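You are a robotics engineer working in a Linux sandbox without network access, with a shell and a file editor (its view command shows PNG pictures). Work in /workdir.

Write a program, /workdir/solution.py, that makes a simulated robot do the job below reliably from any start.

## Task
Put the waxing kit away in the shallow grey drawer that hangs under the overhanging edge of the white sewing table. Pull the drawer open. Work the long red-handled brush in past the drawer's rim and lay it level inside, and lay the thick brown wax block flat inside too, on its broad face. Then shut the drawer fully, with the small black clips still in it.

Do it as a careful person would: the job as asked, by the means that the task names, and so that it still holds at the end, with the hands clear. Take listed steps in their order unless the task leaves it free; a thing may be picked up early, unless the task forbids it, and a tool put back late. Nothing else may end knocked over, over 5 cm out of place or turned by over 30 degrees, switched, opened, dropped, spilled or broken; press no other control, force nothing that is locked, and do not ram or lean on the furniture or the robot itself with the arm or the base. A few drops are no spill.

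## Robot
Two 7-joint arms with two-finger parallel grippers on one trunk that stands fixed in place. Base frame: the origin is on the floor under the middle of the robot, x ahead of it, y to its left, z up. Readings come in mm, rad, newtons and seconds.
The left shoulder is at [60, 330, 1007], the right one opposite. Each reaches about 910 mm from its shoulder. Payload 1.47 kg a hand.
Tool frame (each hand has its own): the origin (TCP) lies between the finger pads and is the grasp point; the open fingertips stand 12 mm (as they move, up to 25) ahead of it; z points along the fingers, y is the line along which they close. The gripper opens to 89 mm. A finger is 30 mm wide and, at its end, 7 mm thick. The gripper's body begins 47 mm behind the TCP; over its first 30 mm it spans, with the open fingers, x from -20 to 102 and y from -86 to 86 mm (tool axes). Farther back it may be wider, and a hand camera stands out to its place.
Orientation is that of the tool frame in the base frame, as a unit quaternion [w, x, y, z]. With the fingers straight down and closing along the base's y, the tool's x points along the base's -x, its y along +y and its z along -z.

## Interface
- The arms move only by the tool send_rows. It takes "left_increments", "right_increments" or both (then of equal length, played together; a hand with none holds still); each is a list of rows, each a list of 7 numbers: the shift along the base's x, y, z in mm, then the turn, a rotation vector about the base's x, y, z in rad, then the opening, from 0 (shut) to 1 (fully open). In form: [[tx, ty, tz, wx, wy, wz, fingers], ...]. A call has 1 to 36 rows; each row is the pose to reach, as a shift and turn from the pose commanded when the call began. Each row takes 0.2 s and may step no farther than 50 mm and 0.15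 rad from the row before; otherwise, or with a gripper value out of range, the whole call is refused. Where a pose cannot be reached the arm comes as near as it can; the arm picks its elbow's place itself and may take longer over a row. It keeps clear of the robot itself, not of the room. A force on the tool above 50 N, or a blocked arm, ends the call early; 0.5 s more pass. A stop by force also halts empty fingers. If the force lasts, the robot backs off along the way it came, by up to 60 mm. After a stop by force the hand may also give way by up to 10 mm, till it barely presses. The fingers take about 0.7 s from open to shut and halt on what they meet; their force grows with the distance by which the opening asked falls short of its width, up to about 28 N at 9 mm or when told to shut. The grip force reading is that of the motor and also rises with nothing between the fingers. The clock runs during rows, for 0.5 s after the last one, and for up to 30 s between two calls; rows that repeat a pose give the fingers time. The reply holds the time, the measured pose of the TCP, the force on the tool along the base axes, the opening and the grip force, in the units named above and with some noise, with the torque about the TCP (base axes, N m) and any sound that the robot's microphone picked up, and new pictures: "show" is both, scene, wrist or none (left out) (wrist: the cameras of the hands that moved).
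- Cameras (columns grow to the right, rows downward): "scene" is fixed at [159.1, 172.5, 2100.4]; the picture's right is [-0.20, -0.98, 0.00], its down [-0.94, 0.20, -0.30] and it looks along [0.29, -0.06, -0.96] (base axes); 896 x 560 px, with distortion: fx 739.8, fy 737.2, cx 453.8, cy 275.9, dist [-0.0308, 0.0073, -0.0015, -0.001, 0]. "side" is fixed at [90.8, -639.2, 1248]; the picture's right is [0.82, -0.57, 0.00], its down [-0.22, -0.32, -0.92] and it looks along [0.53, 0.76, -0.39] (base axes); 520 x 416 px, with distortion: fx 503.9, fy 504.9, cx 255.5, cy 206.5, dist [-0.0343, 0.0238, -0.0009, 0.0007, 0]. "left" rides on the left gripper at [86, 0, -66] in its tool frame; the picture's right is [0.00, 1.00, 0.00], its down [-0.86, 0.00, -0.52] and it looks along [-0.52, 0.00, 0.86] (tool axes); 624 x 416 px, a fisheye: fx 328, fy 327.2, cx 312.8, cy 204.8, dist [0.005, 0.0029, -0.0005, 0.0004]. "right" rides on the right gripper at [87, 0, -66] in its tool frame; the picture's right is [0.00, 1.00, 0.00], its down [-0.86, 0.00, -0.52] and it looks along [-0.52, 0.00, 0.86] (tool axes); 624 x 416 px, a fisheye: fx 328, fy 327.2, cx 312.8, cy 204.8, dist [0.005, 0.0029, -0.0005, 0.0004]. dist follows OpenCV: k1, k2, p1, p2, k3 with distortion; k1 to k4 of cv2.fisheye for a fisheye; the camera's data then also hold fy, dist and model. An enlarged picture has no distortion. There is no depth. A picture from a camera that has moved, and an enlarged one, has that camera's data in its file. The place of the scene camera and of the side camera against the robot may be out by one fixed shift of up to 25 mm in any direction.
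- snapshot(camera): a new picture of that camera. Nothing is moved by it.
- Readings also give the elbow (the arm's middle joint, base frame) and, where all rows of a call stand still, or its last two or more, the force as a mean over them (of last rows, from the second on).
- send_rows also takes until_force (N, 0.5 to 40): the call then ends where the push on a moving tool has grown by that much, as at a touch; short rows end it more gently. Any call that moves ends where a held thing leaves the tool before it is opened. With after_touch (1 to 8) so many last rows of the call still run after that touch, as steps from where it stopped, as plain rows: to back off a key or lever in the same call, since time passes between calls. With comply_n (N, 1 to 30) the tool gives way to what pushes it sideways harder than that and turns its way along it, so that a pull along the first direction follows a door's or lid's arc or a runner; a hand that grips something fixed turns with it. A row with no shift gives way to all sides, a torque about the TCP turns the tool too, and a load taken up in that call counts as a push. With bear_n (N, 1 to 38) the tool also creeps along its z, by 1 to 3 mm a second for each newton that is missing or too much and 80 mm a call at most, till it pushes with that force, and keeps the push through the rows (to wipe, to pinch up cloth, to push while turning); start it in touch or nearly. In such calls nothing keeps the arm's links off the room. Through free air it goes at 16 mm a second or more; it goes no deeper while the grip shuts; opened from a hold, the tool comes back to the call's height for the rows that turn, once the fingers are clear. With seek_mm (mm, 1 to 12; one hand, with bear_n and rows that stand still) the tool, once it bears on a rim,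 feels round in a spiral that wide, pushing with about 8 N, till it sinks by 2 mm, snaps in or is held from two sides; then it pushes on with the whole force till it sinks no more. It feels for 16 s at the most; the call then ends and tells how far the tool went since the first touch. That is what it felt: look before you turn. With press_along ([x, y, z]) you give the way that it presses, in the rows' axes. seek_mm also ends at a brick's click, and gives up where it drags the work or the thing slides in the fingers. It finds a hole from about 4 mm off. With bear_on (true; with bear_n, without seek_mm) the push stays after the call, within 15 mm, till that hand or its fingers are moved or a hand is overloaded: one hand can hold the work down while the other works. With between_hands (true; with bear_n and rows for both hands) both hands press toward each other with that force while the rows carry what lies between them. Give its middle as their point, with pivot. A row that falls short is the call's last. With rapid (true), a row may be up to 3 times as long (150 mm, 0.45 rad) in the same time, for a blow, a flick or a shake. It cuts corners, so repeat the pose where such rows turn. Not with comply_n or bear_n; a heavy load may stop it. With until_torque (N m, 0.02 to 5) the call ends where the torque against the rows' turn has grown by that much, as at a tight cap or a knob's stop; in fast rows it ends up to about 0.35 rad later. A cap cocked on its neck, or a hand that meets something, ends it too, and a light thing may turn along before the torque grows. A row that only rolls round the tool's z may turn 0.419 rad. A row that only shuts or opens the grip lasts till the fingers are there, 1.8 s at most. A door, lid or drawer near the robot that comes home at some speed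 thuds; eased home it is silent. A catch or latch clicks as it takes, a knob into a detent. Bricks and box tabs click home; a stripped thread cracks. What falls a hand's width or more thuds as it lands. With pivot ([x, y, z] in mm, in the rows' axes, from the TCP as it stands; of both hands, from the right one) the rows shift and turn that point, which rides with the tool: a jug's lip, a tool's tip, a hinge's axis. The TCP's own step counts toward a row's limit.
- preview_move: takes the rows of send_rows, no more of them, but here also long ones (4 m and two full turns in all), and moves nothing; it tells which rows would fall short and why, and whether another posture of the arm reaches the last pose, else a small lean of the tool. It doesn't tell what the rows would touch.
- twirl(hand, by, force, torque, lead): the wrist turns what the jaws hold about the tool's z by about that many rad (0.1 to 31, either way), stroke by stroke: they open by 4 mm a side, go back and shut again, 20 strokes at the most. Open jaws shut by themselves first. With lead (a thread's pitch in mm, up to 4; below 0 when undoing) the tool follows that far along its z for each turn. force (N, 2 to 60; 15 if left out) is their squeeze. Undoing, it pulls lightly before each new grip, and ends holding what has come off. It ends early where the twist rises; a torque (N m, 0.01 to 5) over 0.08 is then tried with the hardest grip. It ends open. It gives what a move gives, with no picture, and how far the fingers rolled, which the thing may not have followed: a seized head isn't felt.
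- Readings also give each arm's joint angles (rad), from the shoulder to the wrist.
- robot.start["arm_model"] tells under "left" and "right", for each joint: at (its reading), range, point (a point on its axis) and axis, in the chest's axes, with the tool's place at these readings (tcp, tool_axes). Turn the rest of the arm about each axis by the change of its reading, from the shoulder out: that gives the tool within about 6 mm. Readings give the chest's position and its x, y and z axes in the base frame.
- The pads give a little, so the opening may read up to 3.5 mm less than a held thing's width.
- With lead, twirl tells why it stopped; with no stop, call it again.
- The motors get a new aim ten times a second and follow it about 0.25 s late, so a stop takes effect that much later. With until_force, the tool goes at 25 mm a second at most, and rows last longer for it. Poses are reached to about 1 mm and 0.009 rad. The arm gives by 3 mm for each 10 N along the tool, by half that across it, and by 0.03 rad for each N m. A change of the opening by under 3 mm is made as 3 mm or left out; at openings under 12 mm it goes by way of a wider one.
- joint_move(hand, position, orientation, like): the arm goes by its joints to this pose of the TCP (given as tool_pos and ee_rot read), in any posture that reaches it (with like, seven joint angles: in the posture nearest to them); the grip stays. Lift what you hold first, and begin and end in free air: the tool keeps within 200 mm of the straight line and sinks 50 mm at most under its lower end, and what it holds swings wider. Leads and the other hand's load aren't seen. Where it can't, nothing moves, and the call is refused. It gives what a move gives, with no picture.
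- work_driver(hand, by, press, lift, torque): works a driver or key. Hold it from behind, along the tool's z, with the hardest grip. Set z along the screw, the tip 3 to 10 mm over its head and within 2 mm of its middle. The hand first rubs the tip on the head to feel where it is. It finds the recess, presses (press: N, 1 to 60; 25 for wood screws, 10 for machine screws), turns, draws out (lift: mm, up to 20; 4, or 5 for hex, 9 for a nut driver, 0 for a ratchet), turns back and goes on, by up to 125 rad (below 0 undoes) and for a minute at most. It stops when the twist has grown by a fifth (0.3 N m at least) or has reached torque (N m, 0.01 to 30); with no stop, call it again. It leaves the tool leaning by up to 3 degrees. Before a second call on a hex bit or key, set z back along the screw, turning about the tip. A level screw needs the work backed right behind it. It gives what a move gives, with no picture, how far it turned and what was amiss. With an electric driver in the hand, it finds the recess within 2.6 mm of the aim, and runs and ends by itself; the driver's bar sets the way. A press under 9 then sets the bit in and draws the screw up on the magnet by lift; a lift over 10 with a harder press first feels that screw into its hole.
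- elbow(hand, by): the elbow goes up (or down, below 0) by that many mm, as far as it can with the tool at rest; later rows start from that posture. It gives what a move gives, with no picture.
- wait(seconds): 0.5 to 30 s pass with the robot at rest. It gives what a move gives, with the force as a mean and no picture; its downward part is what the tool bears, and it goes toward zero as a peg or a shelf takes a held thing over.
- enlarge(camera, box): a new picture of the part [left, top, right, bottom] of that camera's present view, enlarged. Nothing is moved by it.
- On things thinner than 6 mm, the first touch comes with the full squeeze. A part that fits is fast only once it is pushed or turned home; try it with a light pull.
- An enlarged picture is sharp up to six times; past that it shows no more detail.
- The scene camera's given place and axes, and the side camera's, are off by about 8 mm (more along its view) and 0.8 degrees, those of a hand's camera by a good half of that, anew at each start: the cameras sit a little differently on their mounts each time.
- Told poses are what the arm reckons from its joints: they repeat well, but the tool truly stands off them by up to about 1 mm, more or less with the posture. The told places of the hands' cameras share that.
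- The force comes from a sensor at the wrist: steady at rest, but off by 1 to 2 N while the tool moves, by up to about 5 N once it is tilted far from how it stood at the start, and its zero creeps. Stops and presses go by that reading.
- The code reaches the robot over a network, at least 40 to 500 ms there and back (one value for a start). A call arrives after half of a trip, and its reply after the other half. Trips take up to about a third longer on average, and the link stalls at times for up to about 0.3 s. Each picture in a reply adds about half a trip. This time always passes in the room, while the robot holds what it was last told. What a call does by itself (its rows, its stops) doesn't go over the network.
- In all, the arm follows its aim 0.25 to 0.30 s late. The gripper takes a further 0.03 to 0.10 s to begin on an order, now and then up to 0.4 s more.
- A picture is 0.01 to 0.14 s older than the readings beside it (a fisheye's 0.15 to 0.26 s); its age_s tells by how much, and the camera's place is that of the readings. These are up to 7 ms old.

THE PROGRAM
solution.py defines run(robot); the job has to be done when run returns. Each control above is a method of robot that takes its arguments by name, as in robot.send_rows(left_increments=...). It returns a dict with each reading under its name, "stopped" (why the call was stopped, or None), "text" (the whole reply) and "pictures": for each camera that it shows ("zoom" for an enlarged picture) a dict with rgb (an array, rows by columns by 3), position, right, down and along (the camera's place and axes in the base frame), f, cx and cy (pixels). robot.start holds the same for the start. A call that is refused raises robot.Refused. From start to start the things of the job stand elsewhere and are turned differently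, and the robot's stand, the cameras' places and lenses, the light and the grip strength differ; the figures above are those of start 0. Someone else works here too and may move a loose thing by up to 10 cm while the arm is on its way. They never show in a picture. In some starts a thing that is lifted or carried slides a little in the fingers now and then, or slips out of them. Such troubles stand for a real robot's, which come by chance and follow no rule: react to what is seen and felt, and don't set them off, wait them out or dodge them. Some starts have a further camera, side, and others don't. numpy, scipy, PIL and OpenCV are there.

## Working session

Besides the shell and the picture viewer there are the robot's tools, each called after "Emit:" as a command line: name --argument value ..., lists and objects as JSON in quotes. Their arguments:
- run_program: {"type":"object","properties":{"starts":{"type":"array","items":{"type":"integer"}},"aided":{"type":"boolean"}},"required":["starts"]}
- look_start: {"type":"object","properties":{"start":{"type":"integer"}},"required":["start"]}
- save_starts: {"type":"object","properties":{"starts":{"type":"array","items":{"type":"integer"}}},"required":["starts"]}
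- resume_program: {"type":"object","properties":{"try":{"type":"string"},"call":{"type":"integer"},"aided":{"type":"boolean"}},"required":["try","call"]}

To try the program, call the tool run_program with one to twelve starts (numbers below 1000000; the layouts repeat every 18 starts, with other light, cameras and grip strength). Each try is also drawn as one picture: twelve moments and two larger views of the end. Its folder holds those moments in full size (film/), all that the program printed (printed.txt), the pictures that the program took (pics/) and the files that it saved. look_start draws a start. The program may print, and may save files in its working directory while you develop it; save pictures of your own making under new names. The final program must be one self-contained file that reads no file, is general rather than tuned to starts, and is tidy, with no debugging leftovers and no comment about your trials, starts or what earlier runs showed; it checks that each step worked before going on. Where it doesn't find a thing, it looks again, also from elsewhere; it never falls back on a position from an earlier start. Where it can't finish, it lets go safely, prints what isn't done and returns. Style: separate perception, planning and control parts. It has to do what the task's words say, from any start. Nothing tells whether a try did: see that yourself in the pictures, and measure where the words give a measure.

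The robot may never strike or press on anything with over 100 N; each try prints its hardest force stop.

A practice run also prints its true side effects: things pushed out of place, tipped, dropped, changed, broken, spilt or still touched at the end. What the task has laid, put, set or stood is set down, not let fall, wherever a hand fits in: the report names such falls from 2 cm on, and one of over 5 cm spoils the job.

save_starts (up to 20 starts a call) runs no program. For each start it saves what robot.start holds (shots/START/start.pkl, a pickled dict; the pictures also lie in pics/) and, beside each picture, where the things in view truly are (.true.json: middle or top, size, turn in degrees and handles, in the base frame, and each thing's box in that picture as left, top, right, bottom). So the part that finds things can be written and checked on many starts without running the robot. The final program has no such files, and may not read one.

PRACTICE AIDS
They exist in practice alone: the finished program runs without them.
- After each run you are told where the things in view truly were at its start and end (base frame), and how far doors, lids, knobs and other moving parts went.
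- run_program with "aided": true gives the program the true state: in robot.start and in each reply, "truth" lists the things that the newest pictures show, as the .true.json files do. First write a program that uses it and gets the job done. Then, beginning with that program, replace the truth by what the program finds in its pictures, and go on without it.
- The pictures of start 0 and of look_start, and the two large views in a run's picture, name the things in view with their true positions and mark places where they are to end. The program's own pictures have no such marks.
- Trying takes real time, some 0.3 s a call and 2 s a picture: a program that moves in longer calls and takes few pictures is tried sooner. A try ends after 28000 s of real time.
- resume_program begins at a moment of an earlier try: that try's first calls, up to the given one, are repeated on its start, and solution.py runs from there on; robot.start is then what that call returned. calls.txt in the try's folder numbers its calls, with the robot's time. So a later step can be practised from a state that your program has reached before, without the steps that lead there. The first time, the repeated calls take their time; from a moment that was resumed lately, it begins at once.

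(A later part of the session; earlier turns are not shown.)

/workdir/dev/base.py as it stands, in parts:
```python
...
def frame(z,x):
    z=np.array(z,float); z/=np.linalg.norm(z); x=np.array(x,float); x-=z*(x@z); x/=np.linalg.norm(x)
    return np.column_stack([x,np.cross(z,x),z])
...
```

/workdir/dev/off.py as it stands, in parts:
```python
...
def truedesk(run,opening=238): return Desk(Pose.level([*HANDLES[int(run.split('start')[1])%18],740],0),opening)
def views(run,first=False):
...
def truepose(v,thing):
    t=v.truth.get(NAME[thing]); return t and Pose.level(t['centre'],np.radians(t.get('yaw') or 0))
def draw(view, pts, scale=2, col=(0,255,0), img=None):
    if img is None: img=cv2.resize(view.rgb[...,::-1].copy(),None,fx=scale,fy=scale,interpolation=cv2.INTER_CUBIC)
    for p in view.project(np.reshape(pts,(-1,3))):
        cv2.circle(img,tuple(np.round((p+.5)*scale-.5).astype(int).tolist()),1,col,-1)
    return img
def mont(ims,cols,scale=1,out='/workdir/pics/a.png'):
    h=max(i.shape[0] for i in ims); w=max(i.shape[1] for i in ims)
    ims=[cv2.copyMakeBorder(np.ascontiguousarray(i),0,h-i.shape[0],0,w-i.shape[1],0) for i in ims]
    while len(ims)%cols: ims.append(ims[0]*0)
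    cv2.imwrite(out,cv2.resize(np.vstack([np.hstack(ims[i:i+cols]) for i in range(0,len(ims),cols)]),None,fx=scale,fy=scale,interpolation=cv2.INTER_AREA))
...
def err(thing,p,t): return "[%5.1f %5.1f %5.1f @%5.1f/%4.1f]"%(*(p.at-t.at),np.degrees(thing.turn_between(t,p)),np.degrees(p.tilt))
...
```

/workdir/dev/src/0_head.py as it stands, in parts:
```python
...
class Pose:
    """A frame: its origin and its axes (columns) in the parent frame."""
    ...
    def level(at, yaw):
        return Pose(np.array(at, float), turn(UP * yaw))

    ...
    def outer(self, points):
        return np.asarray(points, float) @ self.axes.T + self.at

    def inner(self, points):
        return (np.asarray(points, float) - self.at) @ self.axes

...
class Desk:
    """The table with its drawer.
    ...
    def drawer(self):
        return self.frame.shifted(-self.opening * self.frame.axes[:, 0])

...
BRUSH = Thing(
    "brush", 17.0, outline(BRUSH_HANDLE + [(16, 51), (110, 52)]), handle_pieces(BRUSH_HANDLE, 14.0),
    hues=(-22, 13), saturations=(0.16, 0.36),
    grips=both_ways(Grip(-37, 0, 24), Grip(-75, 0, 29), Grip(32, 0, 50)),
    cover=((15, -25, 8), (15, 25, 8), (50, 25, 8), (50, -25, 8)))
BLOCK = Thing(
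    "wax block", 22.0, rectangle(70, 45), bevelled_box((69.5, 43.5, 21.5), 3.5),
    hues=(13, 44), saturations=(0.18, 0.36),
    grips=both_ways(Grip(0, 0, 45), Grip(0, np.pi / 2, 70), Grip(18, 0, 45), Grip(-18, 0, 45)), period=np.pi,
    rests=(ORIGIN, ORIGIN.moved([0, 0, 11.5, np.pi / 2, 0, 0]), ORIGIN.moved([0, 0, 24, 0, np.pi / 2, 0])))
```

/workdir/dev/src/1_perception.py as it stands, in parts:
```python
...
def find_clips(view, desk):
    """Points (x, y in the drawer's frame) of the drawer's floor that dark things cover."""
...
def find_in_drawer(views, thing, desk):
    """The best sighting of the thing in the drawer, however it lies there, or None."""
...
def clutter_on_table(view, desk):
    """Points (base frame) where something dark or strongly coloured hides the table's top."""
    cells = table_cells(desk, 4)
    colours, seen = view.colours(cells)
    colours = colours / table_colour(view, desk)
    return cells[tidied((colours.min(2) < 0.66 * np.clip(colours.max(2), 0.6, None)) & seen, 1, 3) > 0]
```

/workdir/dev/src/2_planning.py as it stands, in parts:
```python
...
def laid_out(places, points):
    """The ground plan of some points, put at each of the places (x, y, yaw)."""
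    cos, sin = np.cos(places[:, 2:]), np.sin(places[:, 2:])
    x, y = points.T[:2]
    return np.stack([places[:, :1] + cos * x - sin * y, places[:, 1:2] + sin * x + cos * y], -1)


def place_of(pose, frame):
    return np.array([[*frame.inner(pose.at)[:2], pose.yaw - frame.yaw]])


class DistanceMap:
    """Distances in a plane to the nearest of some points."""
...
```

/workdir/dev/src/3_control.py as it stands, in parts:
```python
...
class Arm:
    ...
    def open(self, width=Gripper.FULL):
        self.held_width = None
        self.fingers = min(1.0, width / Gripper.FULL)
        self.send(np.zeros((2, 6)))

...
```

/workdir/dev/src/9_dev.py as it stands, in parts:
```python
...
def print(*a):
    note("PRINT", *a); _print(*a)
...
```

View /workdir/runs/013_start12/film.png

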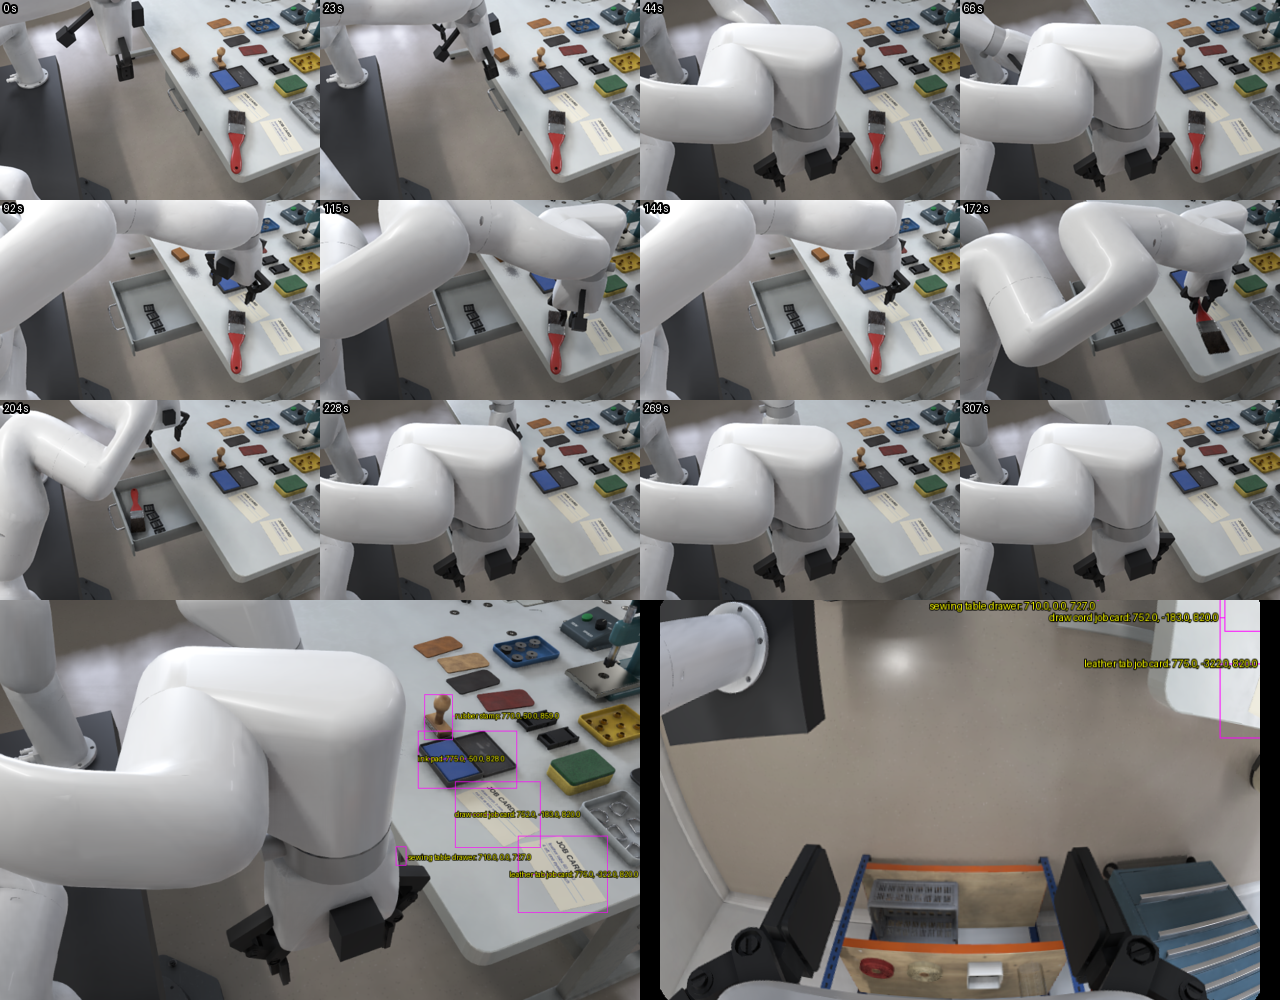

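```bash
cd /workdir && cat dev/off.py; sed -n 105,150p dev/src/1_perception.py; grep -n "VIEW\|^# table\|^# sighting" runs/013_start12/log.txt | cut -c1-120 | head -20
```

```text
import pickle, sys, time, glob, os
for p in ('0_head','1_perception','2_planning'):
    exec(open(f'/workdir/dev/src/{p}.py').read())
np.set_printoptions(linewidth=200,suppress=True,precision=2)
HANDLES=[(605,-50),(605,-100),(555,-50),(605,-50),(555,-50),(605,-50),(505,-100),(555,-100),(605,0),(555,-50),(505,100),(605,-100),(555,0),(555,-150),(555,-50),(555,-50),(405,0),(505,0)]
def truedesk(run,opening=238): return Desk(Pose.level([*HANDLES[int(run.split('start')[1])%18],740],0),opening)
def views(run,first=False):
    V=pickle.load(open(f'/workdir/runs/{run}/views.pkl','rb'))
    mounts={}
    for d in (V[::-1] if first else V):
        if np.any(d['mount']): mounts[d['side']]=ORIGIN.moved(d['mount'])
    out=[]
    sw=None if first else pickle.load(open('/workdir/dev/sw.pkl','rb')).get(run)
    for d in V:
        v=View(d['picture'],Pose(d['at'],d['axes']),d['opening'],mounts.get(d['side'],ORIGIN))
        if sw is not None: v=v.swivelled(sw[3:] if d['side']=='right' else sw[:3])
        v.truth={t['name']:t for t in (d['truth'] or [])}; v.side=d['side']; v.call=d['call']; v.tag=d.get('tag'); out.append(v)
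    return out
NAME={BRUSH:'paint brush',BLOCK:'leather wax block'}
def truepose(v,thing):
    t=v.truth.get(NAME[thing]); return t and Pose.level(t['centre'],np.radians(t.get('yaw') or 0))
def draw(view, pts, scale=2, col=(0,255,0), img=None):
    if img is None: img=cv2.resize(view.rgb[...,::-1].copy(),None,fx=scale,fy=scale,interpolation=cv2.INTER_CUBIC)
    for p in view.project(np.reshape(pts,(-1,3))):
        cv2.circle(img,tuple(np.round((p+.5)*scale-.5).astype(int).tolist()),1,col,-1)
    return img
def mont(ims,cols,scale=1,out='/workdir/pics/a.png'):
    h=max(i.shape[0] for i in ims); w=max(i.shape[1] for i in ims)
    ims=[cv2.copyMakeBorder(np.ascontiguousarray(i),0,h-i.shape[0],0,w-i.shape[1],0) for i in ims]
    while len(ims)%cols: ims.append(ims[0]*0)
    cv2.imwrite(out,cv2.resize(np.vstack([np.hstack(ims[i:i+cols]) for i in range(0,len(ims),cols)]),None,fx=scale,fy=scale,interpolation=cv2.INTER_AREA))
def P(p): return "<%.1f %.1f %.1f @%.1f/%.1f>"%(*p.at,np.degrees(p.yaw),np.degrees(p.tilt))
def err(thing,p,t): return "[%5.1f %5.1f %5.1f @%5.1f/%4.1f]"%(*(p.at-t.at),np.degrees(thing.turn_between(t,p)),np.degrees(p.tilt))
def note(*a): pass

    grey = np.mean([v.rgb.mean(2) for v in views], 0)
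    soft, sharp = blurred(np.log(np.clip(grey, 40, 140)), 1.5), blurred(grey, 0.7)
    sideways = np.arange(-10, 10.1, 0.8)
    shifts = combinations(sideways, sideways, np.arange(-16, 16.1, 2))
    tried = view.project(points - (shifts @ view.pose.axes.T)[:, None])
    contrast = sample(soft, tried + 2 * normals) - sample(soft, tried - 2 * normals)
    mount = np.r_[shifts[np.argmax(contrast.sum(1))], 0, 0, 0]

    def brightening(at, normal):
        return sample(sharp, at + 0.8 * normal) - sample(sharp, at - 0.8 * normal)

    def misfit(trial):
        off = np.sum((view.remounted(ORIGIN.moved(trial)).project(points) - found) * normals, 1)
        return np.r_[off * (height > 8), trial[3:] * 150]

    for _ in range(2):
        pixels = view.remounted(ORIGIN.moved(mount)).project(points)
        found, height = nearest_steps(brightening, pixels, normals, 3)
        mount = least_squares(misfit, mount, loss="soft_l1", f_scale=0.4,
                              x_scale=[1] * 3 + [0.005] * 3).x
    matched = (np.abs(misfit(mount)[:-3]) < 1) & (height > 8)
    return ORIGIN.moved(mount) if matched.mean() > 0.7 else None


# ---- table and drawer ----------------------------------------------------------------

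class Edges:
    """How the colour changes across given pixels of a picture."""

    def __init__(self, view, sigma):
        log = blurred(np.log(view.rgb + 12.0), sigma)
        grey = log.mean(2, keepdims=True)
        self.image, self.sigma = grey + 3 * blurred(log - grey, 1.0), sigma

    def step(self, at, normal):
        return sample(self.image, at + self.sigma * normal) - sample(self.image, at - self.sigma * normal)

    def strength(self, at, normal):
        return np.linalg.norm(self.step(at, normal), axis=-1)


def edge_samples(segments):
    """Points and tangents along (from, to, count) segments."""
    points = [np.linspace(a, b, n) for a, b, n in segments]
    tangents = [np.tile(unit(np.subtract(b, a)), (n, 1)) for a, b, n in segments]
2:2 VIEW 0 brush[639,-288,828]@58/0 block[648,149,831]@100/0
4:4 VIEW 1 brush[639,-288,828]@58/0 block[648,149,831]@100/0
6:6 VIEW 2 brush[639,-288,828]@58/0 block[648,149,831]@100/0
8:8 VIEW 3 brush[639,-288,828]@58/0 block[648,149,831]@100/0
10:10 VIEW 4 brush[639,-288,828]@58/0 block[648,149,831]@100/0
12:12 VIEW 5 brush[639,-288,828]@58/0 block[648,149,831]@100/0
14:14 VIEW 6 brush[639,-288,828]@58/0 block[648,149,831]@100/0
16:16 VIEW 7 brush[639,-288,828]@58/0 block[648,149,831]@100/0
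17:# table <553.0 0.0 744.0 @0.0> <554.9 0.8 740.1 @0.1>
32:30 VIEW 8 brush[639,-288,828]@58/0 block[648,149,831]@100/0
34:32 VIEW 9 brush[639,-288,828]@58/0 block[648,149,831]@100/0
38:34 VIEW 10 brush[639,-288,828]@58/0 block[648,149,831]@100/0
39:# sighting brush <638.9 -288.1 828.6 @57.4> 0.86 1.00
43:37 VIEW 11 brush[639,-288,828]@58/0 block[648,149,831]@100/0
46:39 VIEW 12 brush[639,-288,828]@58/0 block[648,149,831]@100/0
57:48 VIEW 13 brush[638,-289,828]@57/0 block[648,149,831]@100/0
59:50 VIEW 14 brush[638,-289,828]@57/0 block[648,149,831]@100/0
63:52 VIEW 15 brush[638,-289,828]@57/0 block[648,149,831]@100/0
64:# sighting brush <637.3 -289.1 828.6 @57.0> 0.87 1.00
68:55 VIEW 16 brush[638,-289,828]@57/0 block[648,149,831]@100/0
```

```bash
cd /workdir && cat > /tmp/t.py <<'E'
exec(open('/workdir/dev/off.py').read())
ims=[]
for s in (0,11,12,17,6,15):
    r=f'013_start{s}'; V=views(r); d=truedesk(r); v=V[10]
    c=clutter_on_table(v,d); pose=truepose(v,BRUSH)
    pts=d.frame.inner(c)[:,:2]; keep=DistanceMap(laid_out(place_of(pose,d.frame),BRUSH.footprint))(pts)>1.3*17
    ims.append(draw(v,c[keep][::2],scale=1))
mont(ims,2)
E
python3 /tmp/t.py
```

```text
(no output)
```

View /workdir/pics/a.png

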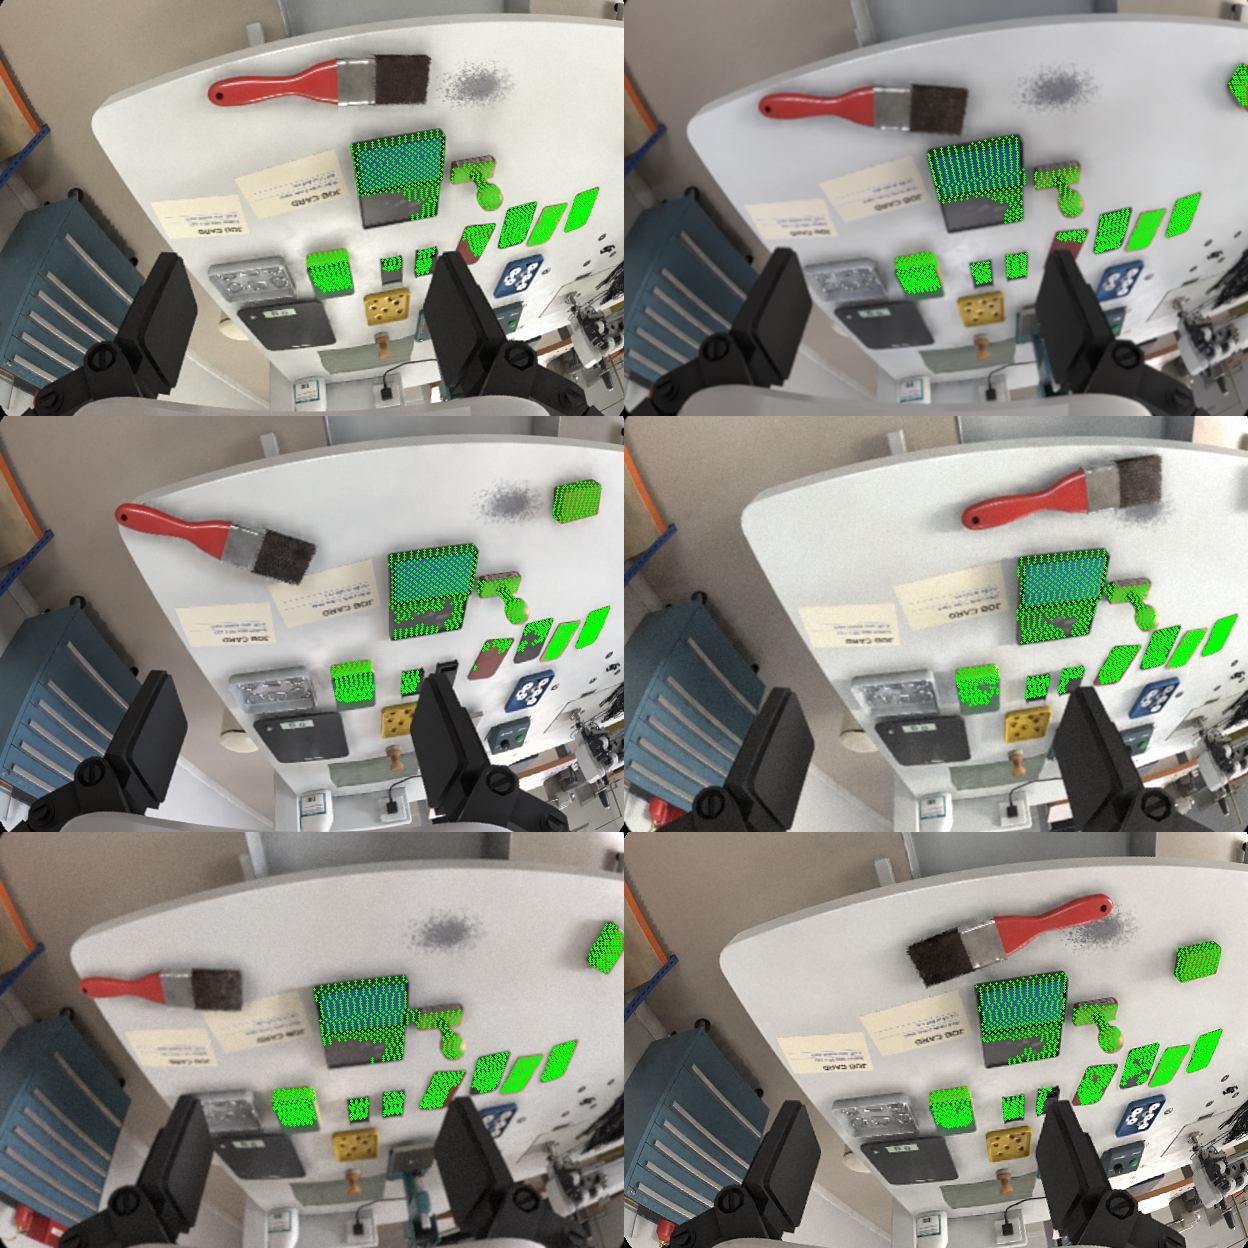

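```bash
cd /workdir && cp -r dev/src dev/src_v2 && cat > /tmp/t.py <<'E'
exec(open('/workdir/dev/off.py').read())
import re
ims=[]
for r in sorted(os.path.basename(p) for p in glob.glob('/workdir/runs/01[23]_*')):
    V=views(r); L=open(f'/workdir/runs/{r}/log.txt').read().split('\n')
    n=[float(x) for x in re.findall(r'-?\d+\.?\d*',[l for l in L if l.startswith('# table')][-1])]
    d=Desk(Pose.level(n[4:7],np.radians(n[7])),238)
    idx=[int(L[i-1].split()[2]) for i,l in enumerate(L) if l.startswith('# opening 2')]
    first=find_clips(V[idx[0]],d); o=[r,len(first)]
    for i in idx[1:]:
        S={t:find_in_drawer(V[i-1:i+1],t,d) for t in (BRUSH,BLOCK)}
        cover=DistanceMap(*[laid_out(place_of(s.pose,d.drawer),t.footprint) for t,s in S.items() if s])
        now=find_clips(V[i],d)
        m=16
        new=np.vstack([now[cover(now)>m],first[cover(first)<=m]])
        o.append('| %.2f far%.0f '%(len(new)/len(first),DistanceMap(first)(new).max())+' '.join((err(t,s.pose,truepose(V[i],t) or s.pose)+'%.2f'%s.quality) if s else '-' for t,s in S.items()))
    print(*o)
    if len(ims)<6: ims.append(draw(V[i],d.drawer.outer(np.c_[now,0*now[:,0]+Desk.FLOOR+4])[::23],scale=1))
mont(ims,2)
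E
python3 /tmp/t.py
```

```text
012_start1 5819 | 1.05 far5 [  0.2   0.9  -0.4 @  0.4/ 0.0]0.92 - | 0.93 far103 [  1.2  -1.1  -0.4 @  0.3/ 0.0]0.89 [  0.4   0.4  -0.9 @  0.2/ 0.0]0.91
012_start2 6075 | 1.01 far2 [ -0.4  -1.0  -0.6 @ -0.2/ 0.0]0.90 - | 0.90 far113 [  1.3   1.1  -0.6 @ -0.1/ 0.0]0.84 [  0.3   4.2  -1.1 @  0.1/ 0.0]0.92
012_start3 5778 | 1.03 far4 [ -1.2   1.5  -0.1 @ -0.4/ 0.0]0.90 - | 0.92 far92 [ -0.7  -0.5  -0.1 @ -0.4/ 0.0]0.87 [ -1.5   0.0  -0.6 @  0.2/ 0.0]0.93
012_start4 5919 | 1.00 far61 [ -0.2   0.8   1.1 @  0.5/ 0.0]0.90 - | 0.61 far3 [ -2.2  -2.0   1.1 @  0.4/ 0.0]0.83 [ -2.8  -0.7   0.6 @  0.5/ 0.0]0.94
012_start5 6261 | 1.02 far87 [  1.5   1.5  -1.1 @ -0.7/ 0.0]0.88 - | 0.96 far87 [  2.7   1.1  -0.7 @ -1.0/ 9.9]0.89 - | 0.81 far87 [  2.5   1.0  -0.8 @ -0.8/10.6]0.89 [  1.8   3.5  -1.6 @ -0.2/ 0.0]0.93
012_start7 6184 | 0.99 far88 [  1.6  -0.3   0.2 @  0.3/ 0.0]0.88 - | 0.81 far88 [  1.6   0.5   0.2 @  0.2/ 0.0]0.84 [  1.6   1.7  -0.3 @  0.2/ 0.0]0.93
012_start9 6361 | 0.99 far86 [  0.2  -0.1   1.4 @ -0.6/ 0.0]0.89 - | 0.94 far87 [  1.8  -2.1   1.4 @ -0.7/ 0.0]0.85 - | 0.87 far87 [  1.8  -1.9   1.4 @ -0.7/ 0.0]0.84 [  0.6  -0.9   0.9 @  0.2/ 0.0]0.92
013_start0 6423 | 0.98 far1 [ -0.9  -0.3  -1.3 @ -0.5/ 0.0]0.88 - | 0.85 far100 [  1.8  -0.2  -1.3 @ -0.6/ 0.0]0.82 [  1.5   1.7  -1.8 @ -0.7/ 0.0]0.87
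013_start11 6435 | 0.98 far88 [  1.2   0.9  -0.8 @ -0.4/ 0.0]0.87 - | 0.87 far88 [  2.2   1.8   1.0 @ -0.8/10.2]0.90 [  1.6   4.4  -1.3 @ -0.7/ 0.0]0.94
013_start12 6248 | 0.99 far1 - - | 0.98 far86 [  0.8   0.7  -0.4 @  0.5/ 0.0]0.85 - | 0.84 far86 [  0.5   2.4  -2.0 @ -0.2/12.3]0.88 [ -0.1   3.7  -0.9 @  0.4/ 0.0]0.94
013_start13 6091 | 1.01 far88 [  1.3   0.6  -0.3 @  0.4/ 0.0]0.88 - | 0.80 far87 [ -0.5  -0.8  -0.3 @  0.3/ 0.0]0.83 [ -0.9   0.4  -0.8 @  0.7/ 0.0]0.93
013_start14 6092 | 0.98 far88 [  0.5   0.6   0.7 @ -0.6/ 0.0]0.89 - | 0.92 far88 [  1.0  -1.0   0.7 @ -0.7/ 0.0]0.84 - | 0.84 far88 [  1.1  -1.2   0.7 @ -0.7/ 0.0]0.85 [  0.2   0.4   0.2 @  0.2/ 0.0]0.93
013_start15 6182 | 0.99 far1 [ -1.4   0.2  -0.1 @ -0.3/ 0.0]0.89 - | 0.91 far92 [ -0.2  -2.6  -0.1 @ -0.1/ 0.0]0.87 [ -0.4  -1.8  -0.6 @  0.0/ 0.0]0.93
013_start17 6078 | 0.97 far1 [  0.7   0.6  -0.4 @ -0.1/ 0.0]0.88 - | 0.81 far3 [ -0.6   3.0  -0.4 @ -0.0/ 0.0]0.85 [ -0.8   5.0  -0.9 @  0.1/ 0.0]0.94
013_start6 5947 | 0.98 far3 [  0.8  -0.3  -0.3 @  0.2/ 0.0]0.87 - | 0.92 far87 [  2.9   2.2   0.2 @ -0.2/11.4]0.87 [  2.2   5.3  -0.8 @  0.1/ 0.0]0.93
```

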